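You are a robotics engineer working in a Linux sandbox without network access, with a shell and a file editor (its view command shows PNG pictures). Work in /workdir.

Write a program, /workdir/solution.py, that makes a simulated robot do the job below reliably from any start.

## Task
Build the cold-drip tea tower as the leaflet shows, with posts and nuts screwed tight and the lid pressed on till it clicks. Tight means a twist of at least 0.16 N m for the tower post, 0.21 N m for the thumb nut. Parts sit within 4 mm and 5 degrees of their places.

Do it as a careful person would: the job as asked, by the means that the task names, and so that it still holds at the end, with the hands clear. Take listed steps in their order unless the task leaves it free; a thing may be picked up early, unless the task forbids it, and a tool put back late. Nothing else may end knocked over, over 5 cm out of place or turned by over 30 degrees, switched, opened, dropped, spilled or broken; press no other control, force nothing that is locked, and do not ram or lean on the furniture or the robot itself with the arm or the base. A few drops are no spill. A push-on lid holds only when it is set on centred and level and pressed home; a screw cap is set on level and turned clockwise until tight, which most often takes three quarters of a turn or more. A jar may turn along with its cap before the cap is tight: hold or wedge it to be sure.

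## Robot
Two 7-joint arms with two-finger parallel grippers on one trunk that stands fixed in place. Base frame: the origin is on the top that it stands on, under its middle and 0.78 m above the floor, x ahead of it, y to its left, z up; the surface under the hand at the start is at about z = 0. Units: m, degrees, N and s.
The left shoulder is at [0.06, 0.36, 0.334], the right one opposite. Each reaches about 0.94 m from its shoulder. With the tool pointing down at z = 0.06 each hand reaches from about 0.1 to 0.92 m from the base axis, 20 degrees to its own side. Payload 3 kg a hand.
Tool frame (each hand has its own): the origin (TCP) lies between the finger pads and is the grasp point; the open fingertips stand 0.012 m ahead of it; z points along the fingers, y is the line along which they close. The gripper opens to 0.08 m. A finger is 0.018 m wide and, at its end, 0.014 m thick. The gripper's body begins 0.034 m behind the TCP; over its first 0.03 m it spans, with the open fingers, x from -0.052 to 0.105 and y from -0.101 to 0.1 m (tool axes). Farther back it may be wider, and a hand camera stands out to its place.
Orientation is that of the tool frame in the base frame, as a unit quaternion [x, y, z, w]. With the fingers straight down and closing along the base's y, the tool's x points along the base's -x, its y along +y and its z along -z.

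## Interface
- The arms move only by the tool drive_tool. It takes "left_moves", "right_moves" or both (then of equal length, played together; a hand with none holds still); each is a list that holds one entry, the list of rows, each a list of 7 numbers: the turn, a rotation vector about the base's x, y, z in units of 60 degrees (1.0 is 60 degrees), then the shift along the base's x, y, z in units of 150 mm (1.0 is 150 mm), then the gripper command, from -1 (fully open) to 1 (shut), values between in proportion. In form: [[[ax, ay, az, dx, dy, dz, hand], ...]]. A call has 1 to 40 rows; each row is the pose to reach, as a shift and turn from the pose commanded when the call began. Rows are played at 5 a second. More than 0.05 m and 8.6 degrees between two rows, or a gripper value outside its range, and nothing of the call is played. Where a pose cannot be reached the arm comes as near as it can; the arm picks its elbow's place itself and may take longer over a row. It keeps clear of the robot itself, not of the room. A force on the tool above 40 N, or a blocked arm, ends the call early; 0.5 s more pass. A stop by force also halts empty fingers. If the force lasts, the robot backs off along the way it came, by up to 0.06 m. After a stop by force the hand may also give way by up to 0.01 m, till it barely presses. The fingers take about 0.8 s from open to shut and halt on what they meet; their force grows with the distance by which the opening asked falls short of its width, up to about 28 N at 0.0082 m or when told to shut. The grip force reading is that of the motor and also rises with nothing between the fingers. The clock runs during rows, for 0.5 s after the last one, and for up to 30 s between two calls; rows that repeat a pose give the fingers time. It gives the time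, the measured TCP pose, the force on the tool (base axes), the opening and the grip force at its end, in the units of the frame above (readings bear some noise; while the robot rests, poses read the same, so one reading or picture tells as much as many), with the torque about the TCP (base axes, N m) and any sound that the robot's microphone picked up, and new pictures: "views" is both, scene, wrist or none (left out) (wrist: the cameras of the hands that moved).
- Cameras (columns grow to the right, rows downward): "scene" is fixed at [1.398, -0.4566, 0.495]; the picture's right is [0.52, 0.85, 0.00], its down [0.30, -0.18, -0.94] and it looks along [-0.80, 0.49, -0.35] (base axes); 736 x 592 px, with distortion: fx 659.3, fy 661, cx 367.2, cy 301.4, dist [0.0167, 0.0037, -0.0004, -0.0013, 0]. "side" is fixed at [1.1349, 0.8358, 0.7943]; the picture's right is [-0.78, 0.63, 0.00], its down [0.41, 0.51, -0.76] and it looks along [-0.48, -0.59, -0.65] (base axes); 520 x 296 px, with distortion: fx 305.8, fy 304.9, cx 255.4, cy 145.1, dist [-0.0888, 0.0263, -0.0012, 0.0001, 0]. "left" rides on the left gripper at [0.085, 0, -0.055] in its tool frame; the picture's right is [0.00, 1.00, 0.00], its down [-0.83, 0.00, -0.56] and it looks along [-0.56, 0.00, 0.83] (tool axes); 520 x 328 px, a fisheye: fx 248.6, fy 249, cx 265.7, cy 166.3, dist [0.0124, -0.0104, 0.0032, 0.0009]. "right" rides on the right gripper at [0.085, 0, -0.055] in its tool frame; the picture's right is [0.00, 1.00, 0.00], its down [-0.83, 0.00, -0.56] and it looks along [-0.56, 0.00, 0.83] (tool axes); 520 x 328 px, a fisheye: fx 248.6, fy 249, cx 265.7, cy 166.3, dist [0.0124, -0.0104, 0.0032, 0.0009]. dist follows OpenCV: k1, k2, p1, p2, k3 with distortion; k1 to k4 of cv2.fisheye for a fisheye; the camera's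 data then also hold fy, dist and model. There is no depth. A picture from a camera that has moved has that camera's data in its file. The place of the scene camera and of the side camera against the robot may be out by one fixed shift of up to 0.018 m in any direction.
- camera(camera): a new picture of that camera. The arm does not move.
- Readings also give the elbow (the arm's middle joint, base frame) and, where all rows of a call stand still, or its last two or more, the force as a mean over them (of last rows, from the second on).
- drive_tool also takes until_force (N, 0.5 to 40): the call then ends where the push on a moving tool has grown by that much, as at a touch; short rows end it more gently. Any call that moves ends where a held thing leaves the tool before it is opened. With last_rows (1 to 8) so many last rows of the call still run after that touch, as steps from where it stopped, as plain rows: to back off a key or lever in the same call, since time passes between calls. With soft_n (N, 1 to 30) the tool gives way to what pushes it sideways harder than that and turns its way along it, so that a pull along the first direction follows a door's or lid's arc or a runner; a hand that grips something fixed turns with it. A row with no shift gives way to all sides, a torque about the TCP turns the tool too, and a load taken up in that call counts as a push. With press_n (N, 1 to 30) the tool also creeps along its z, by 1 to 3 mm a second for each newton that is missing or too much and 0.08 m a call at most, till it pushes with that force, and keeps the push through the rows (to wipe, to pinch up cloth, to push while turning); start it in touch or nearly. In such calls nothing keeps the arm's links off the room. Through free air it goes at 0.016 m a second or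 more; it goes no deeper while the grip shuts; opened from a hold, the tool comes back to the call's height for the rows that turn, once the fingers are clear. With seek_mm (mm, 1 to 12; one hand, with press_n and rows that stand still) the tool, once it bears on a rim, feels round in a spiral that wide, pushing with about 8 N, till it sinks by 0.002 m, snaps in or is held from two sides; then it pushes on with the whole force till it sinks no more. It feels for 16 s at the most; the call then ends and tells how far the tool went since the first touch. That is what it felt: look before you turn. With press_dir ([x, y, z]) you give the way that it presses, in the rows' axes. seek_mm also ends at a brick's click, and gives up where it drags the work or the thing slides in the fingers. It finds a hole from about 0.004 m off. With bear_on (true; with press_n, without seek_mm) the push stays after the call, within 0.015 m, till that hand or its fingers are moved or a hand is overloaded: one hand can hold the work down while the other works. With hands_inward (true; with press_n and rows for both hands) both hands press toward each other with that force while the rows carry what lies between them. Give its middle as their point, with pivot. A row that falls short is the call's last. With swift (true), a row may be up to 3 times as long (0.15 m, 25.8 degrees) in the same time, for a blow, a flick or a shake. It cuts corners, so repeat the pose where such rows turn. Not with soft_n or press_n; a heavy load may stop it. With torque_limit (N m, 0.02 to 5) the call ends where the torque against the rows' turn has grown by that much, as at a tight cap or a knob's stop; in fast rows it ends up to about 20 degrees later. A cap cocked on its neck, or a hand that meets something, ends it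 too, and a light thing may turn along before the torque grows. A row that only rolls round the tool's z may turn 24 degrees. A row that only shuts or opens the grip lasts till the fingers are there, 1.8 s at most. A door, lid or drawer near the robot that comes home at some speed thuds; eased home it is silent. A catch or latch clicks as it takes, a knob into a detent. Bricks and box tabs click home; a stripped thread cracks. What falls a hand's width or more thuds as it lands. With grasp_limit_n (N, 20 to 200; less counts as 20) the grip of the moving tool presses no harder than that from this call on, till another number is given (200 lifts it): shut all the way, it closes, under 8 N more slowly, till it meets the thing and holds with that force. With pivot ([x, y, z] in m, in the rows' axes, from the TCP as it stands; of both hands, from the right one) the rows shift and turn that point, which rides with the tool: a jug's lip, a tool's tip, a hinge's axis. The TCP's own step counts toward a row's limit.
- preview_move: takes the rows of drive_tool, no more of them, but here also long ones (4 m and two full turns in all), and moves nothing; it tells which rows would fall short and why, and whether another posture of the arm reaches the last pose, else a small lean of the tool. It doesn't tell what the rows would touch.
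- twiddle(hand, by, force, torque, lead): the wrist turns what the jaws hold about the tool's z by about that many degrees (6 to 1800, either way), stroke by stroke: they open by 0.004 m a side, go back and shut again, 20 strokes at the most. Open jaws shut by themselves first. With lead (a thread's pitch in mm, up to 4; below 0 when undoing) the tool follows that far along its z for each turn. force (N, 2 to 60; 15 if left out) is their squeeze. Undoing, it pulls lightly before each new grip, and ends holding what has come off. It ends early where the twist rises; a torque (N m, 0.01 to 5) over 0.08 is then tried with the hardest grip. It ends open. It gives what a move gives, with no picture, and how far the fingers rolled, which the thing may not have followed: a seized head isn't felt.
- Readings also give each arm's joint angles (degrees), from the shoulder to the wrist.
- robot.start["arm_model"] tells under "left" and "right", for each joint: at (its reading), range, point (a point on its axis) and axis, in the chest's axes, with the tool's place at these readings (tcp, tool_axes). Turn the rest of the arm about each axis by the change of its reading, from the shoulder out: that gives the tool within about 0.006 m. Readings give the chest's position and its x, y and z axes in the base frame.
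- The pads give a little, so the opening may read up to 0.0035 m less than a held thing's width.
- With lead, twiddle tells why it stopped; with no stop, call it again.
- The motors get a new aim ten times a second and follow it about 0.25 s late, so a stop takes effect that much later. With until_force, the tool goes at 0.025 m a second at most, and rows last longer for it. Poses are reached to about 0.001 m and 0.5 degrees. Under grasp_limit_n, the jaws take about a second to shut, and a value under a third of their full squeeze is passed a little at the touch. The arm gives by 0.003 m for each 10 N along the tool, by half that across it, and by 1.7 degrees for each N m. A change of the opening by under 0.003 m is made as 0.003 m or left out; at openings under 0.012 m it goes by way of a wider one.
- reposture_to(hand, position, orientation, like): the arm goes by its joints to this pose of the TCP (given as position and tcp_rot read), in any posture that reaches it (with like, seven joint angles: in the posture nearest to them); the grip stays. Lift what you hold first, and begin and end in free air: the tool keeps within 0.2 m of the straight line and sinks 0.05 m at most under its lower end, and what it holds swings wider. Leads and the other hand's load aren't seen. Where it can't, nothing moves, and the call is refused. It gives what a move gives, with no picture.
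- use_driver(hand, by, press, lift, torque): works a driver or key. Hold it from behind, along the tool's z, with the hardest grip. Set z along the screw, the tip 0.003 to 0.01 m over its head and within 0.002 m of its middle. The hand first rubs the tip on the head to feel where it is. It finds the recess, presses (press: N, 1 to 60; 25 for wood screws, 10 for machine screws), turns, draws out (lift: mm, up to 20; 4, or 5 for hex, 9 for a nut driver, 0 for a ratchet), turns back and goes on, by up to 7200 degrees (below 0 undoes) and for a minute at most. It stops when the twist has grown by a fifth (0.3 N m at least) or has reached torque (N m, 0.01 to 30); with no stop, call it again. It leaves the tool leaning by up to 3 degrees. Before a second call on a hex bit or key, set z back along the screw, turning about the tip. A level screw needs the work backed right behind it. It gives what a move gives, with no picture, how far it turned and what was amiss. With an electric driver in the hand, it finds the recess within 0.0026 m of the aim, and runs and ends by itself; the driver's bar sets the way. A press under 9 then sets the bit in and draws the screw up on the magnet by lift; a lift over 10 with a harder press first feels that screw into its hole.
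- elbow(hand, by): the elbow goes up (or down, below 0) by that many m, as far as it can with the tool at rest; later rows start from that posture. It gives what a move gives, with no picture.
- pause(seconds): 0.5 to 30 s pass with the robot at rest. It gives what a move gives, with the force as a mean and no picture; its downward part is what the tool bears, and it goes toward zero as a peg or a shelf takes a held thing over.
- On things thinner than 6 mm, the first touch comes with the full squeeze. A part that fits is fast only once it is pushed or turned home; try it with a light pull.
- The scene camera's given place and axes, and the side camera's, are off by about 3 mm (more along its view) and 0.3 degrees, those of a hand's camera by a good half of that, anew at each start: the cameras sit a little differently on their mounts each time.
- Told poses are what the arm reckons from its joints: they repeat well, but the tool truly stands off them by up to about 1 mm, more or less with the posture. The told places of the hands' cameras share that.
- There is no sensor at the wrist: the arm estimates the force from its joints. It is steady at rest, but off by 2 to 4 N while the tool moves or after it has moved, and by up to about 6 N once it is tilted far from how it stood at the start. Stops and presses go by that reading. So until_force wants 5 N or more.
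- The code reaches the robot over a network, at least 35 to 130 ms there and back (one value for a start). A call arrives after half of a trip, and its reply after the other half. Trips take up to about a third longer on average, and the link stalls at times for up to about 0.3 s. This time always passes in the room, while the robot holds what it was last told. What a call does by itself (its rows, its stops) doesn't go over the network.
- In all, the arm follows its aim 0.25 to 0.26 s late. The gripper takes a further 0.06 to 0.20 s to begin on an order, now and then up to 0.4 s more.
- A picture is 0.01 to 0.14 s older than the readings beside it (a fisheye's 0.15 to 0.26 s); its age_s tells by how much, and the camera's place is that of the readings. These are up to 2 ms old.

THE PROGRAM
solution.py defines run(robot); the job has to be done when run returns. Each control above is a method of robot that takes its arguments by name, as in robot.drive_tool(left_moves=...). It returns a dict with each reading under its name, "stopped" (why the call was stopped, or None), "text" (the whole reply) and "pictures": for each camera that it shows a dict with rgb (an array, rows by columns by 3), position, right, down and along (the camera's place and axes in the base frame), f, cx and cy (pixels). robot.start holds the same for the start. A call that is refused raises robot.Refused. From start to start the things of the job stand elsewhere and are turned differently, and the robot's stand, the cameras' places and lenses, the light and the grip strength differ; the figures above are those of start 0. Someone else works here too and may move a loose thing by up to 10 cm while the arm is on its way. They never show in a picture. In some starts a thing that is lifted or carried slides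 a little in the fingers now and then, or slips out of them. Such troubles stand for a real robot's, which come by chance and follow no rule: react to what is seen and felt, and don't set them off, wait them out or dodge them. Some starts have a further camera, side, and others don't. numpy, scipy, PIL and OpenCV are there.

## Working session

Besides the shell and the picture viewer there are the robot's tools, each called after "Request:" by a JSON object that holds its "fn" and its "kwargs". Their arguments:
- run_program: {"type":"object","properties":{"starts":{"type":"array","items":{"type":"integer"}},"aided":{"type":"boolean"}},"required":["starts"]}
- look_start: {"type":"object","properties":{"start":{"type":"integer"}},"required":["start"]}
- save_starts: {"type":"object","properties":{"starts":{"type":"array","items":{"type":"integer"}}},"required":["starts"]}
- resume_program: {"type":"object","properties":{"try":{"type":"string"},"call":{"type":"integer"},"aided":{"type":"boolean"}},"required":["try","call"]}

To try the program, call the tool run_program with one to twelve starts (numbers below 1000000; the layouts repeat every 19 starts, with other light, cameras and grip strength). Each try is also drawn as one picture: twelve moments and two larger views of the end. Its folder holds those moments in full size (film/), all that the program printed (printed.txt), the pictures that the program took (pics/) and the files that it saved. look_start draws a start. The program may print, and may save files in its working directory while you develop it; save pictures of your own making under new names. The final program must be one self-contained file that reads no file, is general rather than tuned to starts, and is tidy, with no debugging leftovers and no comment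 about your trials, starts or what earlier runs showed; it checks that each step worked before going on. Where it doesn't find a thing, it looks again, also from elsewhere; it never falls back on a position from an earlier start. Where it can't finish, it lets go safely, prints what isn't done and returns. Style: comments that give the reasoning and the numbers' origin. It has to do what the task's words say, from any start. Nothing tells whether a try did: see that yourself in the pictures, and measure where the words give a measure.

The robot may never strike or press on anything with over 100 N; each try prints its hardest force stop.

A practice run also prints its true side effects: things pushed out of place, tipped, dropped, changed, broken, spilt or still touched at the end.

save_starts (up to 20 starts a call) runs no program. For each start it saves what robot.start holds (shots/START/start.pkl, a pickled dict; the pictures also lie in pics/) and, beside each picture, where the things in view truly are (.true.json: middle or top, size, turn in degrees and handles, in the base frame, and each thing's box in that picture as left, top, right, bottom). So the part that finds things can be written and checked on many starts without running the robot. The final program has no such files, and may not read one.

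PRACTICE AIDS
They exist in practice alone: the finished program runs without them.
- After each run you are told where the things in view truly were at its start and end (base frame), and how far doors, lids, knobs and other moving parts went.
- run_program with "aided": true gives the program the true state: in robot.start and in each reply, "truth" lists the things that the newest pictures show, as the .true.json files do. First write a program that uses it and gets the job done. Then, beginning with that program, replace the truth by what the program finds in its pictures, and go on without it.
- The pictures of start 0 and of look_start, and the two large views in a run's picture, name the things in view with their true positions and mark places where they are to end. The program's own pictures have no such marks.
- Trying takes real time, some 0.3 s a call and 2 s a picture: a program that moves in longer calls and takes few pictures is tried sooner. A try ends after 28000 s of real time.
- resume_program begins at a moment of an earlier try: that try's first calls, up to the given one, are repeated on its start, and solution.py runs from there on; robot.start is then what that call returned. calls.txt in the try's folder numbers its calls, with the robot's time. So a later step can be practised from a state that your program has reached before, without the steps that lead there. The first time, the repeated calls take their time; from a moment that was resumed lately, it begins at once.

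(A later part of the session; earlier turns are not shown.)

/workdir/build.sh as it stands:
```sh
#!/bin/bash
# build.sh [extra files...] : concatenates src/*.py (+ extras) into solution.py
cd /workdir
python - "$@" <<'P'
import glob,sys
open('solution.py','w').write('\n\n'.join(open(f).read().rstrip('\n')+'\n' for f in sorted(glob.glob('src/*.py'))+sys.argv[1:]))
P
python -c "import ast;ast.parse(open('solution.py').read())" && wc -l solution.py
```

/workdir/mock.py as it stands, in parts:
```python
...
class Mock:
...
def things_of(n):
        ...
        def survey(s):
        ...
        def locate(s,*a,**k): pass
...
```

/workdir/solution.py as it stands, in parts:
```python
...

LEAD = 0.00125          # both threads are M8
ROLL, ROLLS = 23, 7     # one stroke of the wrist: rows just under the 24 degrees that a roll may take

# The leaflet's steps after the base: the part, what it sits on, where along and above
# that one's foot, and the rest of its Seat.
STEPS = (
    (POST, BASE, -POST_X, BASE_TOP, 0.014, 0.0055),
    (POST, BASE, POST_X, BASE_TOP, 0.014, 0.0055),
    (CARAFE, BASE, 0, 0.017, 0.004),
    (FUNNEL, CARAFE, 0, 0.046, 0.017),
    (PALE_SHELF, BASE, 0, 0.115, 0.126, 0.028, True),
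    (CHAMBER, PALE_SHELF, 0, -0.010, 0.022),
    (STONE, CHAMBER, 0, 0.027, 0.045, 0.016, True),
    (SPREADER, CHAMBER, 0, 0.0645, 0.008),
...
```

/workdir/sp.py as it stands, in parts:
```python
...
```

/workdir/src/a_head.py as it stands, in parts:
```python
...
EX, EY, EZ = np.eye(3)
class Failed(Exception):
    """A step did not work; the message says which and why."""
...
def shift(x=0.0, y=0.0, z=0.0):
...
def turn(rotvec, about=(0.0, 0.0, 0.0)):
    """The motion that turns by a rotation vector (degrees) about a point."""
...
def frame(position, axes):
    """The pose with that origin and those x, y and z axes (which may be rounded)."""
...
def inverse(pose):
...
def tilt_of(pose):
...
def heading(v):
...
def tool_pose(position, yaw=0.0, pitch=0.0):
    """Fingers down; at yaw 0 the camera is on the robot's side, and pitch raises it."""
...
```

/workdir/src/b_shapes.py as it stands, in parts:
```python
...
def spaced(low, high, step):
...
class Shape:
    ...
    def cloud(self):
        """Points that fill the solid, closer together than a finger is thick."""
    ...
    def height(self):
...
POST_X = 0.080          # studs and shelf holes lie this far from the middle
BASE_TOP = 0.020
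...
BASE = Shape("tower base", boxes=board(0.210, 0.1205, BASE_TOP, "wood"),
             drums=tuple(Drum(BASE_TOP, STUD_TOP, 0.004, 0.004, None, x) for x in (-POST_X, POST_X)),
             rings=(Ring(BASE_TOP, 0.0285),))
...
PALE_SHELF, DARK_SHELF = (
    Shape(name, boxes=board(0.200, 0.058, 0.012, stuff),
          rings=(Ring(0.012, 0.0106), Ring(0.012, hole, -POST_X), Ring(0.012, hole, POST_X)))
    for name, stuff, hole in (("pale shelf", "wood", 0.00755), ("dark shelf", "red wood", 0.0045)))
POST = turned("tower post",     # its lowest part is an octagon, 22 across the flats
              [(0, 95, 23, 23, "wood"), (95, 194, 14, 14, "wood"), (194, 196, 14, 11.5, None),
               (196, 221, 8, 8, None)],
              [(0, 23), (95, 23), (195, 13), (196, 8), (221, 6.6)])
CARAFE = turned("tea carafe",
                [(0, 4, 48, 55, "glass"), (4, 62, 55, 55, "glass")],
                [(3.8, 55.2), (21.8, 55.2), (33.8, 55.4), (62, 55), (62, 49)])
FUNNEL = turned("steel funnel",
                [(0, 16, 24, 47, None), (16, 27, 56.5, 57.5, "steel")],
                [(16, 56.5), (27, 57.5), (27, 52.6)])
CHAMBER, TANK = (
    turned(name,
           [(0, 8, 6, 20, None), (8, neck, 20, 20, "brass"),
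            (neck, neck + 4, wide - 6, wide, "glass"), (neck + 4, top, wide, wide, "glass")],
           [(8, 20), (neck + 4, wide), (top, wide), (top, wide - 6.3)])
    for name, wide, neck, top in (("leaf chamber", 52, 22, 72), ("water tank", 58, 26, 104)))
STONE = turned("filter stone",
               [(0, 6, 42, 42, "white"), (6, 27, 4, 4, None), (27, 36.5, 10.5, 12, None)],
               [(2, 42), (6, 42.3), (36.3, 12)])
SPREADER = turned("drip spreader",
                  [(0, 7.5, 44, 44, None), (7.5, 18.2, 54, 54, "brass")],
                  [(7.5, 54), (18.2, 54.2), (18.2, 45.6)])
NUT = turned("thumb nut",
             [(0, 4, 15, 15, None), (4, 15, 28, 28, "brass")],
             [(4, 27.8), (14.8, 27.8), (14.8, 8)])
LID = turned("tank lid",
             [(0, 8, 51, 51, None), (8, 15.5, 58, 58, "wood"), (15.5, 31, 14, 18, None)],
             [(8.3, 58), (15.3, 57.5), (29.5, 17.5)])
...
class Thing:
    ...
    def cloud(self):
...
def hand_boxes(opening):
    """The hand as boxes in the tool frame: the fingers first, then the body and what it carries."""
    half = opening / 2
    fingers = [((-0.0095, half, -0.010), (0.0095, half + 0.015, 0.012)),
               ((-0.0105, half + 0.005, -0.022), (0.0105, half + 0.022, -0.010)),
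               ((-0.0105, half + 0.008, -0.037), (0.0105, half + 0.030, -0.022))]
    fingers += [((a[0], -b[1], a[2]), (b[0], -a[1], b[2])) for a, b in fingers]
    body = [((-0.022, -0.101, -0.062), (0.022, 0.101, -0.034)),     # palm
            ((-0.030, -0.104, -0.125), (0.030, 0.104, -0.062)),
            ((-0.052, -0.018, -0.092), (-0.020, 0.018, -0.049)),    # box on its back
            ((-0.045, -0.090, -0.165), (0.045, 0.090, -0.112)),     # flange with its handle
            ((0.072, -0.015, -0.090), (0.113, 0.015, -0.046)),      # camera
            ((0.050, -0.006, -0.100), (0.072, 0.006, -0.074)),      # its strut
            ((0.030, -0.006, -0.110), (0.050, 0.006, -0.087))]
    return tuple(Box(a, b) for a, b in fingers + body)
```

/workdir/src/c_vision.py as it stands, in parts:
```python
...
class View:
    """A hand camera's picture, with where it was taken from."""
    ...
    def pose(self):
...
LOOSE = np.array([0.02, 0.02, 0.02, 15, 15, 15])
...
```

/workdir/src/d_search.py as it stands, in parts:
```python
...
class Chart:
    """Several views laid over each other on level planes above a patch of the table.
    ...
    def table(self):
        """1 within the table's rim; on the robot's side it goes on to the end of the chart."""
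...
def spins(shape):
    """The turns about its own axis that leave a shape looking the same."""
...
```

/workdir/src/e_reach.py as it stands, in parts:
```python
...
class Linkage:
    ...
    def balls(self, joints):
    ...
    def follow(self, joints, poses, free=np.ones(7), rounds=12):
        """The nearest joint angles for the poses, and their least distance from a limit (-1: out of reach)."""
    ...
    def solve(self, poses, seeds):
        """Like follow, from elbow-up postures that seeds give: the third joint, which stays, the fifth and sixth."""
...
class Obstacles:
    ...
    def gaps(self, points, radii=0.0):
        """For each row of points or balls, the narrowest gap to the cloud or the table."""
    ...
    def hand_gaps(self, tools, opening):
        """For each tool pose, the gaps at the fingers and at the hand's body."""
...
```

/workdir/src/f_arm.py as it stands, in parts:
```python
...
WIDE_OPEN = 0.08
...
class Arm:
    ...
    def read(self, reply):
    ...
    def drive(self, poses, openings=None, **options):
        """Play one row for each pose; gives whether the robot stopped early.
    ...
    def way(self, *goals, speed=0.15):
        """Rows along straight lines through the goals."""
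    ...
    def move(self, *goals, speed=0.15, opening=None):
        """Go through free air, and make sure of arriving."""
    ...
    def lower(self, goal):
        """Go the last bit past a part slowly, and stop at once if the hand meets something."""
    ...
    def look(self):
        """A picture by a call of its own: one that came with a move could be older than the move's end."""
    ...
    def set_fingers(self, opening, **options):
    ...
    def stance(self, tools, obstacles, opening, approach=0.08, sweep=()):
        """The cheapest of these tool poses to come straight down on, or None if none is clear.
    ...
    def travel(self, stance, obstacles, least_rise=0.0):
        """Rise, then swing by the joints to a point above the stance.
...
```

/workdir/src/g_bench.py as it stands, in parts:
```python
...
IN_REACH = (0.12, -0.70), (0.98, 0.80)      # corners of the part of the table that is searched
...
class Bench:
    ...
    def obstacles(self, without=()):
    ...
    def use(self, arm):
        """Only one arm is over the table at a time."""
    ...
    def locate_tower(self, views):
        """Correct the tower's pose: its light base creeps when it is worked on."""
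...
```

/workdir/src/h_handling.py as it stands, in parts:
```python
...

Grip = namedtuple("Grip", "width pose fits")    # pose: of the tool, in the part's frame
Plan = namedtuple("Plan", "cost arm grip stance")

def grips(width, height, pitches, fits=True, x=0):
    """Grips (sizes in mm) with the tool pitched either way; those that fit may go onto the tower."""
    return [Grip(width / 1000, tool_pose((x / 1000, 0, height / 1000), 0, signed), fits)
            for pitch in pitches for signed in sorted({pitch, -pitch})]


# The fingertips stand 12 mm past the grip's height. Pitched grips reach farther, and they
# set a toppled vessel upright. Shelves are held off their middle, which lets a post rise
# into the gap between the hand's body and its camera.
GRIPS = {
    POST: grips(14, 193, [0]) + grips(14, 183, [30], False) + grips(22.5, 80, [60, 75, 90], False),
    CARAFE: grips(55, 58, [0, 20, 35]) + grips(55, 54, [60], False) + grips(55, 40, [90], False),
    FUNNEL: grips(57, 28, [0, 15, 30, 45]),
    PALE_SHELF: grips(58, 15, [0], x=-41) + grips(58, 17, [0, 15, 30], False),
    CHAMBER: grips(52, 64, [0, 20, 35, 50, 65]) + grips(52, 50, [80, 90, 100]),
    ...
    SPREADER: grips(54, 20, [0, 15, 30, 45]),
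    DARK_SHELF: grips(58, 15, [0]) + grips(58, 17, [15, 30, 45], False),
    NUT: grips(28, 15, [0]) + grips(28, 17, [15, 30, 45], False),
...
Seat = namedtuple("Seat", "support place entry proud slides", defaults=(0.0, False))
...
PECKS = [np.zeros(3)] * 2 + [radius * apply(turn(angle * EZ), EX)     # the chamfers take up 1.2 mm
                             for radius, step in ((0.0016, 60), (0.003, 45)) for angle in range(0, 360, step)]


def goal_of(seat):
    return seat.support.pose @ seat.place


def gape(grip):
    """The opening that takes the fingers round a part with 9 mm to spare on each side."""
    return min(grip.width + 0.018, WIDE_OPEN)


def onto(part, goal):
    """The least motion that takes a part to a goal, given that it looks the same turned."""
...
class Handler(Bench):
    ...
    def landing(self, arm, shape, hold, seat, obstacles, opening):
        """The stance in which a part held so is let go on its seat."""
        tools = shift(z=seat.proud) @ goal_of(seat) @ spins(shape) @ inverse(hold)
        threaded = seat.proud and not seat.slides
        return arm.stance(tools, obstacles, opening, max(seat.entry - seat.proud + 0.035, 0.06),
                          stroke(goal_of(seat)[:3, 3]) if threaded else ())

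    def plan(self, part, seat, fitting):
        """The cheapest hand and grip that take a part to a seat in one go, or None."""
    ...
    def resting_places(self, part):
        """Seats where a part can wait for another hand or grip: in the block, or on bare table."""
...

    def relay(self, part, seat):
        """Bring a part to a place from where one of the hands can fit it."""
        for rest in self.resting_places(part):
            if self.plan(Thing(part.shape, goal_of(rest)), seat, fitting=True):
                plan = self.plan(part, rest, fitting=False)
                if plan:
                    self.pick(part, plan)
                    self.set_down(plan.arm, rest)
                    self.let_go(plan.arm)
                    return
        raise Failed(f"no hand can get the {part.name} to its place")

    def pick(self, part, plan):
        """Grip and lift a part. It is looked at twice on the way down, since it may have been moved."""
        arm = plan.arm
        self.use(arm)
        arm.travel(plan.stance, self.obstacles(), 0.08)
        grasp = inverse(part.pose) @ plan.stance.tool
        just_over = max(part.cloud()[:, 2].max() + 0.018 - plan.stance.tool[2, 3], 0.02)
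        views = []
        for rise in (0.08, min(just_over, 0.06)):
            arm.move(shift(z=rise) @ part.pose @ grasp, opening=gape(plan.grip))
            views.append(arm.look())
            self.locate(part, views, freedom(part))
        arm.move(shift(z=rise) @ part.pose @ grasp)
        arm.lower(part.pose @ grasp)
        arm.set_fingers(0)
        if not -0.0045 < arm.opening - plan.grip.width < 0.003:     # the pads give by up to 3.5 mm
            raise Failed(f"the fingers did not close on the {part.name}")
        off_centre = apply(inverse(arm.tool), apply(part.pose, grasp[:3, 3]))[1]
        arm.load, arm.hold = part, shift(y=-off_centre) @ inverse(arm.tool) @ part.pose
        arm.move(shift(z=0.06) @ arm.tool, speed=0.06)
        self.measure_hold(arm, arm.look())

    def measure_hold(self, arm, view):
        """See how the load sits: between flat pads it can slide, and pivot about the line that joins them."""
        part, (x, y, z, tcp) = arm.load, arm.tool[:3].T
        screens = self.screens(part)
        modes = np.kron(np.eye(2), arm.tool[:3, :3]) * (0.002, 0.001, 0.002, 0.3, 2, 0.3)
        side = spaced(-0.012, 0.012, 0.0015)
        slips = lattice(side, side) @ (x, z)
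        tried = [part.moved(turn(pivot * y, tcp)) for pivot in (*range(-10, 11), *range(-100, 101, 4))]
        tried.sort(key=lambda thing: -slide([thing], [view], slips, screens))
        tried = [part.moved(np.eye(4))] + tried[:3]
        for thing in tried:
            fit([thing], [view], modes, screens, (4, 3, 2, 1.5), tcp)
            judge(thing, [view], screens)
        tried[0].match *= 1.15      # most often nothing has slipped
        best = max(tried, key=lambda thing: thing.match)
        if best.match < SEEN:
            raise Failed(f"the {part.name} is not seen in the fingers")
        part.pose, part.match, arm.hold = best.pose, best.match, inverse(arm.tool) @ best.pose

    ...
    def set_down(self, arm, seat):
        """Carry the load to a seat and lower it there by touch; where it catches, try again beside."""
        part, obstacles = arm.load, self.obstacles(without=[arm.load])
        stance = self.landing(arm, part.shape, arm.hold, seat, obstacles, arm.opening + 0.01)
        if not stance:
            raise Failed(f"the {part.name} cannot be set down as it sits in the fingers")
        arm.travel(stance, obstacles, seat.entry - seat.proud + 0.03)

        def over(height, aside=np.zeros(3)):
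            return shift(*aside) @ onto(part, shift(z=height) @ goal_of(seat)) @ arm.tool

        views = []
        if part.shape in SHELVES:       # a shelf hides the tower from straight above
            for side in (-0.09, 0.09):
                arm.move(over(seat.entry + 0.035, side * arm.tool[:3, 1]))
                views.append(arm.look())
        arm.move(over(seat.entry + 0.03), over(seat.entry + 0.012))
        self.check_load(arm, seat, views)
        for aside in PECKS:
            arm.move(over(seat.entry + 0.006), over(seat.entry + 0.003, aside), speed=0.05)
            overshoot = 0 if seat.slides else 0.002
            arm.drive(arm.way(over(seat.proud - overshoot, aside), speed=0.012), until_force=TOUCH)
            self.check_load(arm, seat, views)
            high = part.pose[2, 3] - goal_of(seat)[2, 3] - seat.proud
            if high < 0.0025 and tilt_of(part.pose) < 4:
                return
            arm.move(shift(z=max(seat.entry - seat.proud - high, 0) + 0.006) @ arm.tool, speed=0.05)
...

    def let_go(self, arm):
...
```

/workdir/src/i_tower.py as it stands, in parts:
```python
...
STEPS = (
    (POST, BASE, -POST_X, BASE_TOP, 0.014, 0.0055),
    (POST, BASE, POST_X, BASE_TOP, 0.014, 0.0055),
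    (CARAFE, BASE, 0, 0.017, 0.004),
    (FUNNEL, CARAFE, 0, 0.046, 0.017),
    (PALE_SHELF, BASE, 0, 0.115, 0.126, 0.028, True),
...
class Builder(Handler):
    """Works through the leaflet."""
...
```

```bash
cd /workdir
cat > why.py <<'E'
"""why.py layout step : where plans fail"""
from mock import *
def state(n,k):
    b=Builder(Mock(n));T=things_of(n);b.loose=[t for t in T if t.shape is not BASE];b.tower=[t for t in T if t.shape is BASE]
    b.chart=c=Chart([],*IN_REACH);c.table=(c.ground[...,0]<.8).astype(np.uint8);c.bare=c.table>0
    for i,(shape,under,x,z,*rest) in enumerate(STEPS):
        seat=Seat(next(p for p in b.tower if p.shape is under),shift(x,0,z),*rest)
        if i==k: return b,[t for t in b.loose if t.shape is shape],seat
        p=next(t for t in b.loose if t.shape is shape);b.loose.remove(p);p.pose=goal_of(seat);b.tower.append(p)
def why(arm,tools,ob,op):
    if not len(tools): return 'none level'
    seeds=np.array([(k,s,*w) for k in range(len(tools)) for s in(0,-25,25,-55,55) for w in((0,50),(0,140),(-90,90),(90,90))])
    q,sp=arm.linkage.solve(tools[seeds[:,0]],seeds[:,1:]);g=ob.gaps(arm.linkage.balls(q),arm.linkage.radii);h=ob.hand_gaps(tools,op)[seeds[:,0]]
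    ok=sp>3
    if not ok.any(): return 'IK'
    hk=ok&(h[:,0]>.0005)&(h[:,1]>.0035)
    return 'ik%d f%.0f b%.0f hand%d arm%.0f'%(ok.sum(),h[ok,0].max()*1e3,h[ok,1].max()*1e3,hk.sum(),g[hk if hk.any() else ok].max()*1e3)
if __name__=='__main__':
  for a in sys.argv[1:]:
    n,k=map(int,a.split(','));b,parts,seat=state(n,k);print('==',a,'base',b.tower[0].pose[:2,3])
    for p in parts:
        print(p.name,p.middle,'tilt',round(float(tilt_of(p.pose))),'xz,yz',p.pose[2,:2],'near',[(t.name,int(1e3*cKDTree(t.cloud()).query(p.cloud())[0].min())) for t in b.loose+b.tower if t is not p and cKDTree(t.cloud()).query(p.cloud())[0].min()<.06])
        for g in GRIPS[p.shape]:
            tools=p.pose@spins(p.shape)@g.pose;tools=tools[np.abs(tools[:,2,1])<.35]
            print('  ',round(float(180-tilt_of(g.pose))),[why(arm,tools,b.obstacles(),gape(g)) for arm in b.arms],[bool(b.landing(arm,p.shape,inverse(g.pose),seat,b.obstacles([p]),g.width+.01)) for arm in b.arms] if g.fits else '')
E
python why.py 0,4 4,4 1,8 13,8 2,9
```

```text
== 0,4 base [0.5669 0.2271]
pale shelf [0.6652 0.5909 0.0131] tilt 17 xz,yz [0.0002 0.2885] near []
   0 ['IK', 'ik40 f-5 b25 hand0 arm50'] [True, True]
   0 ['IK', 'ik40 f-3 b27 hand0 arm50'] 
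   15 ['IK', 'ik40 f-5 b21 hand0 arm50'] 
   15 ['IK', 'ik40 f-5 b21 hand0 arm50'] 
   30 ['IK', 'ik36 f-6 b0 hand0 arm50'] 
   30 ['IK', 'ik40 f-6 b12 hand0 arm50'] 
== 4,4 base [0.6692 0.1147]
pale shelf [0.6838 0.2839 0.0104] tilt 12 xz,yz [0.0005 0.2154] near [('dark shelf', 31), ('tower base', 31), ('tower post', 47)]
   0 ['IK', 'ik40 f-4 b12 hand0 arm16'] [True, True]
   0 ['IK', 'ik40 f-2 b0 hand0 arm-6'] 
   15 ['IK', 'ik40 f-4 b3 hand0 arm-3'] 
   15 ['IK', 'ik40 f-4 b3 hand0 arm-3'] 
   30 ['IK', 'ik36 f-5 b0 hand0 arm21'] 
   30 ['IK', 'ik34 f-5 b2 hand0 arm21'] 
== 1,8 base [0.507  0.0815]
dark shelf [0.4736 0.3124 0.0166] tilt 18 xz,yz [ 0.0103 -0.3118] near [('tower base', 25)]
   0 ['ik40 f-3 b8 hand0 arm50', 'ik26 f-3 b8 hand0 arm50'] [True, True]
   15 ['ik20 f-3 b8 hand0 arm14', 'ik18 f-3 b8 hand0 arm50'] 
   15 ['ik16 f-3 b8 hand0 arm14', 'ik26 f-3 b8 hand0 arm50'] 
   30 ['ik17 f-4 b0 hand0 arm-14', 'ik25 f-4 b0 hand0 arm50'] 
   30 ['ik12 f-4 b8 hand0 arm-14', 'ik33 f-4 b8 hand0 arm50'] 
   45 ['ik17 f-4 b-24 hand0 arm11', 'ik28 f-4 b-22 hand0 arm50'] 
   45 ['ik16 f-4 b1 hand0 arm11', 'ik36 f-4 b4 hand0 arm50'] 
== 13,8 base [0.6609 0.2513]
dark shelf [0.5874 0.5094 0.0155] tilt 15 xz,yz [ 0.0336 -0.2601] near [('tea bowl', 37), ('tower base', 43)]
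   0 ['IK', 'ik28 f-1 b1 hand0 arm50'] [False, True]
   15 ['IK', 'ik27 f-1 b1 hand0 arm50'] 
   15 ['IK', 'ik37 f-1 b1 hand0 arm50'] 
   30 ['IK', 'ik28 f-2 b0 hand0 arm50'] 
   30 ['IK', 'ik35 f-2 b0 hand0 arm50'] 
   45 ['IK', 'ik28 f-2 b-20 hand0 arm50'] 
   45 ['IK', 'ik37 f-2 b1 hand0 arm50'] 
== 2,9 base [0.651 0.199]
thumb nut [0.704 0.364 0.008] tilt 0 xz,yz [0. 0.] near [('tower base', 53)]
   0 ['IK', 'ik622 f3 b20 hand156 arm17'] [True, True]
   15 ['IK', 'ik616 f3 b32 hand260 arm50'] 
   15 ['IK', 'ik631 f3 b19 hand96 arm-5'] 
   30 ['IK', 'ik561 f2 b1 hand0 arm50'] 
   30 ['IK', 'ik639 f2 b28 hand189 arm50'] 
   45 ['IK', 'ik345 f2 b-30 hand0 arm50'] 
   45 ['IK', 'ik491 f2 b15 hand210 arm50'] 
thumb nut [0.765 0.222 0.008] tilt 0 xz,yz [0. 0.] near [('tower base', 34)]
   0 ['IK', 'ik627 f3 b28 hand84 arm-50'] [True, True]
   15 ['IK', 'ik622 f3 b32 hand153 arm-2'] 
   15 ['IK', 'ik632 f3 b2 hand0 arm-2'] 
   30 ['IK', 'ik413 f2 b1 hand0 arm12'] 
   30 ['IK', 'ik429 f2 b22 hand40 arm12'] 
   45 ['IK', 'ik273 f2 b-30 hand0 arm25'] 
   45 ['IK', 'ik354 f2 b5 hand20 arm25'] 
```

```bash
cd /workdir && cat > t2.py <<'E'
from why import *
b,parts,seat=state(2,9);p=parts[1]
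t0=time.time()
for rest in b.resting_places(p):
    print(goal_of(rest)[:2,3],bool(b.plan(Thing(p.shape,goal_of(rest)),seat,True)),bool(b.plan(p,rest,False)),end=';')
print(time.time()-t0)
arm=b.arms[1]
for g in GRIPS[NUT][3:]:
    tools=p.pose@spins(p.shape)@g.pose
    print([bool(arm.stance(tools,b.obstacles(),gape(g),a)) for a in(0,.03,.06,.08)])
for n in (3,7):
  b,parts,seat=state(n,9);print('base',b.tower[0].pose[:2,3])
  for p in parts:
    pl=b.plan(p,seat,True) or b.plan(p,next(b.resting_places(p)),False)
    if not pl: print(n,p.middle,None);continue
    L=pl.arm.linkage;rises=np.arange(0,.42,.04);q,sp=L.follow(pl.stance.joints,np.array([shift(z=r)@pl.stance.tool for r in rises]))
    print(n,p.middle,pl.arm.side,pl.stance.joints.round(),sp.round(),(b.obstacles().gaps(L.balls(q),L.radii)*1e3).round())
E
python t2.py; python why.py 6,1 | head -3
```

```text
[0.52 0.1 ] True False;[0.52 0.14] True False;[0.48 0.14] True False;[0.48 0.1 ] True False;[0.48 0.06] True False;[0.44 0.14] True False;[0.44 0.1 ] True False;[0.44 0.06] True False;[0.4  0.14] True False;[0.44 0.02] True False;[0.4 0.1] True False;[0.52 0.18] True False;30.823127269744873
[False, False, False, False]
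[True, True, False, False]
[False, False, False, False]
[True, False, False, False]
base [0.663 0.073]
3 [0.724 0.218 0.008] left [-37.  71.  55.  93. -54.  46. -53.] [28. 32. 35. 38. 41. 44. 46. 49. 51. 48. 43.] [33. 39. 46. 50. 50. 50. 50. 50. 50. 50. 50.]
3 [0.647 0.242 0.008] left [ 11.  39.   0. 114.  -0.  27. -79.] [60. 58. 57. 57. 58. 59. 61. 64. 67. 67. 62.] [20. 20. 26. 48. 50. 50. 50. 50. 50. 50. 50.]
base [0.6   0.172]
7 [0.636 0.329 0.008] left [-57.  62.  55. 115. -59.  38. -51.] [37. 40. 43. 46. 49. 52. 54. 56. 59. 62. 63.] [50. 50. 50. 50. 50. 50. 50. 50. 50. 50. 50.]
7 [0.706 0.098 0.008] left [16. 64.  0. 64. 25. 72. 42.] [28. 31. 32. 33. 32. 30. 27. 23. 16.  5. -1.] [23. 33. 50. 50. 50. 50. 50. 50. 50. 50. 50.]
== 6,1 base [0.554 0.209]
tower post [ 0.567 -0.149  0.115] tilt 0 xz,yz [0. 0.] near [('leaf chamber', 32), ('parts block', 1)]
   0 ['ik627 f9 b6 hand627 arm50', 'ik627 f9 b6 hand627 arm50'] [True, True]
```

```bash
cd /workdir && python - <<'E'
import re
p='src/h_handling.py';s=open(p).read()
s=s.replace('''Grip = namedtuple("Grip", "width pose fits")    # pose: of the tool, in the part's frame''','''Grip = namedtuple("Grip", "width gape pose fits")   # pose: of the tool, in the part's frame''')
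s=s.replace('''def grips(width, height, pitches, fits=True, x=0):
    """Grips (sizes in mm) with the tool pitched either way; those that fit may go onto the tower."""
    return [Grip(width / 1000, tool_pose((x / 1000, 0, height / 1000), 0, signed), fits)
            for pitch in pitches for signed in sorted({pitch, -pitch})]


# The fingertips stand 12 mm past the grip's height. Pitched grips reach farther, and they
# set a toppled vessel upright. Shelves are held off their middle, which lets a post rise
# into the gap between the hand's body and its camera.''','''def grips(width, height, pitches, fits=True, x=0, spare=9):
    """Grips (sizes in mm) with the tool pitched either way; those that fit may go onto the tower."""
    return [Grip(width / 1000, (width + 2 * spare) / 1000, tool_pose((x / 1000, 0, height / 1000), 0, signed), fits)
            for pitch in pitches for signed in sorted({pitch, -pitch})]


def shelf_grips(x):
    """The more a shelf leans, the higher and closer the lower finger must stay to clear the table."""
    depths = ((15, 9), (17.5, 5.5), (19.5, 4))
    return ([grip for height, spare in depths for grip in grips(58, height, [0], True, x, spare)]
            + [grip for height, spare in depths[1:] for grip in grips(58, height, [0, 20, 40], False, 0, spare)])


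# The fingertips stand 12 mm past the grip's height. Pitched grips reach farther, and they
# set a toppled vessel upright. The pale shelf is held off its middle, which lets a post rise
# into the gap between the hand's body and its camera.''')
s=s.replace("PALE_SHELF: grips(58, 15, [0], x=-41) + grips(58, 17, [0, 15, 30], False),","PALE_SHELF: shelf_grips(x=-41),")
s=s.replace("DARK_SHELF: grips(58, 15, [0]) + grips(58, 17, [15, 30, 45], False),","DARK_SHELF: shelf_grips(x=0),")
s=re.sub(r'def gape\(grip\):.*?\n\n\n','',s,flags=re.S)
s=s.replace('gape(grip)','grip.gape').replace('gape(plan.grip)','plan.grip.gape')
a=s.index('    def relay(self');b=s.index('    def pick(self')
s=s[:a]+'''    def relay(self, part, future, seat):
        """Bring a part to a place from where a hand can fit it when the bench has become future."""
        for rest in self.resting_places(part):
            plan = self.plan(part, rest, fitting=False)
            if plan and future.plan(Thing(part.shape, goal_of(rest)), seat, fitting=True):
                self.pick(part, plan)
                self.set_down(plan.arm, rest)
                self.let_go(plan.arm)
                return

'''+s[b:]
s=s.replace('''        tried[0].match *= 1.15      # most often nothing has slipped
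        best = max(tried, key=lambda thing: thing.match)
''','''        # Most often nothing has slipped, and a rim next to the part can look like the part.
        best = max(tried, key=lambda thing: thing.match + 0.15 * (thing is tried[0]))
''')
s=s.replace("stroke(goal_of(seat)[:3, 3]) if threaded else ())","stroke(goal_of(seat)[:3, 3], FIRST_STROKE) if threaded else ())")
s=s.replace('''def goal_of(seat):''','''LEAD = 0.00125          # both threads are M8
FIRST_STROKE = 160      # enough for a thread to catch, so that the part stands by itself


def stroke(point, angle, step=23):
    """The motions of a clockwise stroke about the upright axis through a point, sinking with the thread.

    A row that only rolls the tool may turn by up to 24 degrees.
    """
    return [shift(z=-LEAD * done / 360) @ turn(-done * EZ, point) for done in spaced(0, angle, step)[1:]]


def goal_of(seat):''')
s=s.replace("for angle in range(0, 360, step)]\n\n\nLEAD","for angle in range(0, 360, step)]\nLEAD")
open(p,'w').write(s)
p='src/b_shapes.py';s=open(p).read()
s=s.replace("(0.0095, half + 0.015, 0.012))","(0.0095, half + 0.014, 0.012))")
open(p,'w').write(s)
E
cat > src/i_tower.py <<'E'
# ---------------------------------------------------------------- the tower

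# The leaflet's steps after the base: the part, what it sits on, where along and above
# that one's foot, and the rest of its Seat.
STEPS = (
    (POST, BASE, -POST_X, BASE_TOP, 0.014, 0.0055),
    (POST, BASE, POST_X, BASE_TOP, 0.014, 0.0055),
    (CARAFE, BASE, 0, 0.015, 0.005),
    (FUNNEL, CARAFE, 0, 0.046, 0.017),
    (PALE_SHELF, BASE, 0, 0.115, 0.126, 0.028, True),
    (CHAMBER, PALE_SHELF, 0, -0.010, 0.022),
    (STONE, CHAMBER, 0, 0.027, 0.045, 0.016, True),
    (SPREADER, CHAMBER, 0, 0.0645, 0.008),
    (DARK_SHELF, BASE, 0, 0.216, 0.025),
    (NUT, BASE, -POST_X, 0.228, 0.013, 0.0055),
    (NUT, BASE, POST_X, 0.228, 0.013, 0.0055),
    (TANK, DARK_SHELF, 0, -0.014, 0.026),
    (LID, TANK, 0, 0.096, 0.008, 0.003),
)
STROKE = 250            # the last joint has 328 degrees


class Builder(Handler):
    """Works through the leaflet."""

    def next_step(self):
        """The part that goes on next, its seat, and the plan to get it there if there is one."""
        shape, under, x, z, *rest = STEPS[len(self.tower) - 1]
        seat = Seat(next(part for part in self.tower if part.shape is under), shift(x, 0, z), *rest)
        ways = [(part, seat, self.plan(part, seat, fitting=True)) for part in self.loose if part.shape is shape]
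        return min(ways, key=lambda way: way[2].cost if way[2] else np.inf, default=(None, seat, None))

    def lay_out(self):
        """Go through the remaining steps in thought, and move now what no hand could fetch in its turn.

        A part may lie out of reach of the hand that reaches its seat, or behind the grown tower.
        """
        future = copy(self)
        for shape, *_ in STEPS[len(self.tower) - 1:]:
            part, seat, plan = future.next_step()
            future.loose = [thing for thing in future.loose if thing is not part]
            if part and not plan:
                self.relay(part, future, seat)
            future.tower = [*future.tower, Thing(shape, goal_of(seat))]

    def reach_for(self, part, choice, sweep):
        """Bring the better placed hand over a fitted part; gives it and its grasp in the part's frame."""
        tools = np.concatenate([part.pose @ spins(part.shape) @ grip.pose for grip in choice])
        obstacles = self.obstacles()
        ways = [(arm.stance(tools, obstacles, choice[0].gape, 0.04, sweep), arm) for arm in self.arms]
        stance, arm = min(ways, key=lambda way: way[0].cost if way[0] else np.inf)
        if not stance:
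            raise Failed(f"no hand can get at the {part.name} on the tower")
        self.use(arm)
        arm.set_fingers(WIDE_OPEN)
        arm.travel(stance, obstacles)
        arm.move(shift(z=0.03) @ stance.tool)
        grasp = inverse(part.pose) @ stance.tool
        self.locate_tower([arm.look()])
        arm.move(shift(z=0.03) @ part.pose @ grasp, opening=choice[0].gape)
        arm.lower(part.pose @ grasp)
        return arm, grasp

    def screw(self, part, seat):
        grip = GRIPS[part.shape][0]
        grip = grip._replace(gape=grip.width + 0.03)
        arm, grasp = self.reach_for(part, [grip], stroke(part.middle, STROKE))
        for _ in range(10):
            self.locate_tower([arm.look()])
            arm.move(part.pose @ grasp)
            arm.set_fingers(0)
            arm.drive(stroke(arm.tool[:3, 3], STROKE) @ arm.tool, torque_limit=0.5)
            arm.set_fingers(grip.gape)
            high = part.pose[2, 3] - goal_of(seat)[2, 3]
            part.pose = shift(z=-min(high, LEAD * STROKE / 360)) @ part.pose
            back = (heading((part.pose @ grasp)[:3, 0]) - heading(arm.tool[:3, 0]) + 20) % 360 - 20
            arm.drive([turn(angle * EZ, arm.tool[:3, 3]) @ arm.tool for angle in spaced(0, back, 23)])
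        self.let_go(arm)

    def wrench(self, post):
        """Tighten a post by its octagon: on the round top the fingers slip at about 0.1 N m."""
        choice = grips(22, 78, [56, 66, 76, 90]) + grips(22, 60, [56, 76])
        arm, grasp = self.reach_for(post, choice, stroke(post.middle, 45, 9))
        arm.set_fingers(0, grasp_limit_n=24)
        for tool in stroke(arm.tool[:3, 3], 45, 9) @ arm.tool:
            if arm.drive(arm.way(tool), torque_limit=0.45):
                break
        arm.set_fingers(arm.opening + 0.006, grasp_limit_n=200)
        self.let_go(arm)

    def fit_part(self):
        part, seat, plan = self.next_step()
        if not plan:
            raise Failed("no hand can get the part to its place")
        arm = plan.arm
        self.pick(part, plan)
        self.set_down(arm, seat)
        if part.shape in (POST, NUT):
            arm.move(*stroke(arm.tool[:3, 3], FIRST_STROKE) @ arm.tool)
        if part.shape is LID:
            arm.drive(arm.way(shift(z=-0.02) @ arm.tool, speed=0.008), until_force=30)
        self.let_go(arm)
        self.inspect(arm, part, seat)
        self.loose.remove(part)
        self.tower.append(part)
        if part.shape in (POST, NUT):
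            part.pose = shift(z=seat.proud - 0.0005) @ part.pose
            self.screw(part, seat)
        if part.shape is POST:
            self.wrench(part)

    def inspect(self, arm, part, seat):
        view = arm.look()
        part.pose = onto(part, goal_of(seat)) @ part.pose
        self.locate_tower([view])
        part.pose = onto(part, goal_of(seat)) @ part.pose
        try:
            self.locate(part, [view], LOOSE)
        except Failed:
            pass
        print("inspect", part.name, (part.pose - goal_of(seat))[:3, 3] * 1000, tilt_of(part.pose), part.match)
        part.pose = onto(part, goal_of(seat)) @ part.pose

    def build(self):
        if not self.tower:
            self.survey()
            self.lay_out()
        while len(self.tower) <= len(STEPS):
            self.fit_part()


def run(robot):
    Builder(robot).build()
E
cat >> devhook.py <<'E'
def restore(robot,runs,call):
    """Builder as it stood at the last look up to `call` of the last of runs (first of runs holds the survey)."""
    import json
    n=int(runs[0].split('start')[1].split('_')[0]);s0=pickle.load(open(f'/workdir/shots/{n%19}/start.pkl','rb'))
    robot.start={**s0,**{k:v for k,v in robot.start.items()}};robot.n=call
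    b=Builder(robot);views=[];last=None
    for d in runs:
        looks=[int(l.split()[0][1:]) for l in open(f'/workdir/runs/{d}/spy.txt') if l.split()[2].startswith('look')]
        with open(f'/workdir/runs/{d}/log.pkl','rb') as f:
            for c in looks:
                if d==runs[-1] and c>call: break
                e=last=pickle.load(f);arm=b.arms[e['side']=='left'];arm.mount[:]=e['mount']
                if 'overview' in e['tag']: views.append(View(dict(e['pic'],rgb=cv2.imdecode(e['pic']['rgb'],1)),e['tool'],e['opening'],arm.mount))
    SH={s.name:s for s in list(globals().values()) if isinstance(s,Shape)}
    for name,pose,kind in last['things']:
        t=Thing(SH[name],pose);(b.tower if kind=='tower' else b.loose).append(t)
        if kind=='load': arm.load,arm.hold,arm.asked=t,inverse(last['tool'])@pose,0;t.pose=arm.tool@arm.hold
    for a in b.arms:
        if not a.load: a.asked=a.opening
    b.chart=Chart(views[-14:],*IN_REACH);b.surveys=1;b.calibrated=set(b.arms)
    return b
E
cat > p1.py <<'E'
def probe(robot):
    b=restore(robot,['011_start11'],268);b.build()
E
grep -n "^#26[3-9]" runs/011_start11/spy.txt | cut -c1-60; ./build.sh devhook.py p1.py; (timeout 1500 python mock.py 0 1 2 3 4 5 6 7 13 18 > v/mock.txt 2>&1 &)
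```

```text
263:#263 t557 look<inspect<fit_part<build r [0.5285, 0.1374,
264:#264 t560 travel<pick<fit_part<build r [0.6235, -0.3679,
265:#265 t561 move<pick<fit_part<build r [0.6227, -0.3674, 0
266:#266 t562 look<pick<fit_part<build r [0.6226, -0.3673, 0
267:#267 t563 move<pick<fit_part<build r [0.6244, -0.3674, 0
268:#268 t563 look<pick<fit_part<build r [0.6242, -0.3674, 0
269:#269 t564 move<pick<fit_part<build r [0.6249, -0.3671, 0
1613 solution.py
```

Request:
{"fn": "resume_program", "kwargs": {"try": "011_start11", "call": 268, "aided": true}}

```text
start 11: the program ran to its end; ended at 576 s after 12 calls; force stops 0; side effects: tower filter is still touched; picture: runs/012_start11/film.png
truly, at the start (base frame, m): tower base middle [0.528, 0.136, 0.017], turned 84.0 degrees; pale shelf middle [0.629, 0.423, 0.017], turned -106.0 degrees; dark shelf middle [0.494, 0.489, 0.014], turned -79.0 degrees; tea carafe middle [0.597, -0.104, 0.031], turned 109.0 degrees; steel funnel middle [0.553, -0.224, 0.014], turned 107.0 degrees; leaf chamber middle [0.445, -0.187, 0.048], turned 92.0 degrees; filter stone middle [0.625, -0.367, 0.019], turned 147.0 degrees; drip spreader middle [0.661, -0.244, 0.009], turned 127.0 degrees; water tank middle [0.393, 0.006, 0.052], turned -173.0 degrees; tower post middle [0.448, -0.312, 0.115], turned 92.0 degrees; thumb nut middle [0.527, -0.134, 0.008], turned -79.0 degrees; tower post middle [0.447, -0.257, 0.115], turned 92.0 degrees; thumb nut middle [0.658, 0.217, 0.008], turned 131.0 degrees; tank lid middle [0.654, 0.001, 0.016], turned 45.0 degrees; shelf rest middle [0.55, 0.37, 0.006], turned 90.0 degrees; linen napkin middle [0.594, -0.552, 0.016], its own corners [[0.579, -0.573, 0.001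], [0.607, -0.482, 0.001], [0.553, -0.459, 0.024], [0.545, -0.682, 0.002]], 30% lying open
truly, at the end (base frame, m): tower base middle [0.528, 0.136, 0.017], turned 81.0 degrees; pale shelf middle [0.528, 0.137, 0.121], turned -99.0 degrees; dark shelf middle [0.494, 0.489, 0.014], turned -79.0 degrees; tea carafe middle [0.528, 0.136, 0.046], turned 62.0 degrees; steel funnel middle [0.528, 0.136, 0.075], turned -12.0 degrees; leaf chamber middle [0.528, 0.137, 0.141], turned -169.0 degrees; filter stone middle [0.624, -0.367, 0.079], turned 147.0 degrees; drip spreader middle [0.661, -0.244, 0.009], turned 127.0 degrees; water tank middle [0.393, 0.006, 0.052], turned -173.0 degrees; tower post middle [0.54, 0.215, 0.131], turned 33.0 degrees; thumb nut middle [0.527, -0.134, 0.008], turned -79.0 degrees; tower post middle [0.516, 0.057, 0.131], turned -66.0 degrees; thumb nut middle [0.658, 0.217, 0.008], turned 131.0 degrees; tank lid middle [0.654, 0.001, 0.016], turned 45.0 degrees; linen napkin middle [0.594, -0.552, 0.016], its own corners [[0.579, -0.573, 0.001], [0.607, -0.482, 0.001], [0.553, -0.459, 0.024], [0.545, -0.682, 0.002]], 30% lying open; parts block middle [0.445, -0.202, 0.017], turned 92.0 degrees
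real 11 s solution.py", line 1384, in set_down
    raise Failed(f"the {part.name} cannot be set down as it sits in the fingers")
<run_path>.Failed: the filter stone cannot be set down as it sits in the fingers
```

```bash
cd /workdir && python - <<'E'
p='src/h_handling.py';s=open(p).read()
s=s.replace('''        stance = self.landing(arm, part.shape, arm.hold, seat, obstacles, arm.opening + 0.01)
''','''        leeway = shift(z=0.002)     # a plan that only just cleared must not fail on the measurement's noise
        stance = self.landing(arm, part.shape, leeway @ arm.hold, seat, obstacles, arm.opening + 0.01)
''')
open(p,'w').write(s)
p='src/i_tower.py';s=open(p).read()
s=s.replace("0.045, 0.016, True","0.045, 0.0175, True")
open(p,'w').write(s)
E
./build.sh devhook.py p1.py
```

```text
1614 solution.py
```

Request:
{"fn": "resume_program", "kwargs": {"try": "011_start11", "call": 268, "aided": true}}

```text
start 11: the program ran to its end; ended at 846 s after 176 calls; force stops 0; side effects: none; picture: runs/013_start11/film.png
truly, at the start (base frame, m): tower base middle [0.528, 0.136, 0.017], turned 84.0 degrees; pale shelf middle [0.629, 0.423, 0.017], turned -106.0 degrees; dark shelf middle [0.494, 0.489, 0.014], turned -79.0 degrees; tea carafe middle [0.597, -0.104, 0.031], turned 109.0 degrees; steel funnel middle [0.553, -0.224, 0.014], turned 107.0 degrees; leaf chamber middle [0.445, -0.187, 0.048], turned 92.0 degrees; filter stone middle [0.625, -0.367, 0.019], turned 147.0 degrees; drip spreader middle [0.661, -0.244, 0.009], turned 127.0 degrees; water tank middle [0.393, 0.006, 0.052], turned -173.0 degrees; tower post middle [0.448, -0.312, 0.115], turned 92.0 degrees; thumb nut middle [0.527, -0.134, 0.008], turned -79.0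 degrees; tower post middle [0.447, -0.257, 0.115], turned 92.0 degrees; thumb nut middle [0.658, 0.217, 0.008], turned 131.0 degrees; tank lid middle [0.654, 0.001, 0.016], turned 45.0 degrees; shelf rest middle [0.55, 0.37, 0.006], turned 90.0 degrees; linen napkin middle [0.594, -0.552, 0.016], its own corners [[0.579, -0.573, 0.001], [0.607, -0.482, 0.001], [0.553, -0.459, 0.024], [0.545, -0.682, 0.002]], 30% lying open
truly, at the end (base frame, m): tower base middle [0.537, 0.126, 0.017], turned 73.0 degrees; pale shelf middle [0.537, 0.126, 0.121], turned -106.0 degrees; dark shelf middle [0.536, 0.126, 0.221], turned 73.0 degrees; tea carafe middle [0.537, 0.126, 0.046], turned 54.0 degrees; steel funnel middle [0.538, 0.126, 0.075], turned -19.0 degrees; leaf chamber middle [0.537, 0.125, 0.141], turned -176.0 degrees; filter stone middle [0.538, 0.124, 0.15], turned -23.0 degrees; drip spreader middle [0.537, 0.126, 0.179], turned -167.0 degrees; water tank middle [0.393, 0.006, 0.052], turned -173.0 degrees; tower post middle [0.56, 0.203, 0.131], turned 25.0 degrees; thumb nut middle [0.514, 0.05, 0.235], turned 34.0 degrees; tower post middle [0.514, 0.05, 0.131], turned -74.0 degrees; thumb nut middle [0.658, 0.217, 0.008], turned 131.0 degrees; tank lid middle [0.654, 0.001, 0.016], turned 45.0 degrees; teapot lid middle [0.247, 0.181, 0.116], turned 150.0 degrees; dark teapot middle [0.25, 0.18, 0.053], turned 150.0 degrees
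real 292 s     self.fit_part()
    ~~~~~~~~~~~~~^^
  File "solution.py", line 1508, in fit_part
    raise Failed("no hand can get the part to its place")
<run_path>.Failed: no hand can get the part to its place
```

```bash
cd /workdir && cat v/mock.txt; grep -v "^ " runs/013_start11/log.txt
```

```text
multiprocessing.pool.RemoteTraceback: 
"""
Traceback (most recent call last):
  File "/workdir/mock.py", line 50, in go
    try: B(r).build()
         ~~~~~~~~~~^^
  File "/workdir/src/i_tower.py", line 127, in build
    self.lay_out()
    ~~~~~~~~~~~~^^
  File "/workdir/src/i_tower.py", line 43, in lay_out
    self.relay(part, future, seat)
    ~~~~~~~~~~^^^^^^^^^^^^^^^^^^^^
TypeError: go.<locals>.B.relay() takes 3 positional arguments but 4 were given
"""

The above exception was the direct cause of the following exception:

Traceback (most recent call last):
  File "/workdir/mock.py", line 56, in <module>
    for r in Pool(2).imap(go,[int(a) for a in sys.argv[1:]] or range(19)): print(r,flush=True)
             ~~~~~~~~~~~~^^^^^^^^^^^^^^^^^^^^^^^^^^^^^^^^^^^^^^^^^^^^^^^^
TypeError: go.<locals>.B.relay() takes 3 positional arguments but 4 were given
inspect filter stone [ 1.6986 -1.3831  0.8084] 2.331125878504727 0.49967000281334495
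inspect drip spreader [-0.2991  0.1274  0.6593] 0.11139728884204364 0.8285471081449146
inspect dark shelf [ 0.0208  1.1709 -1.2443] 0.1804278737470047 0.792223222339896
inspect thumb nut [ 0.2656 -0.3339  6.8208] 0.7031402238972908 0.696132110567768
Traceback (most recent call last):
<run_path>.Failed: no hand can get the part to its place
```

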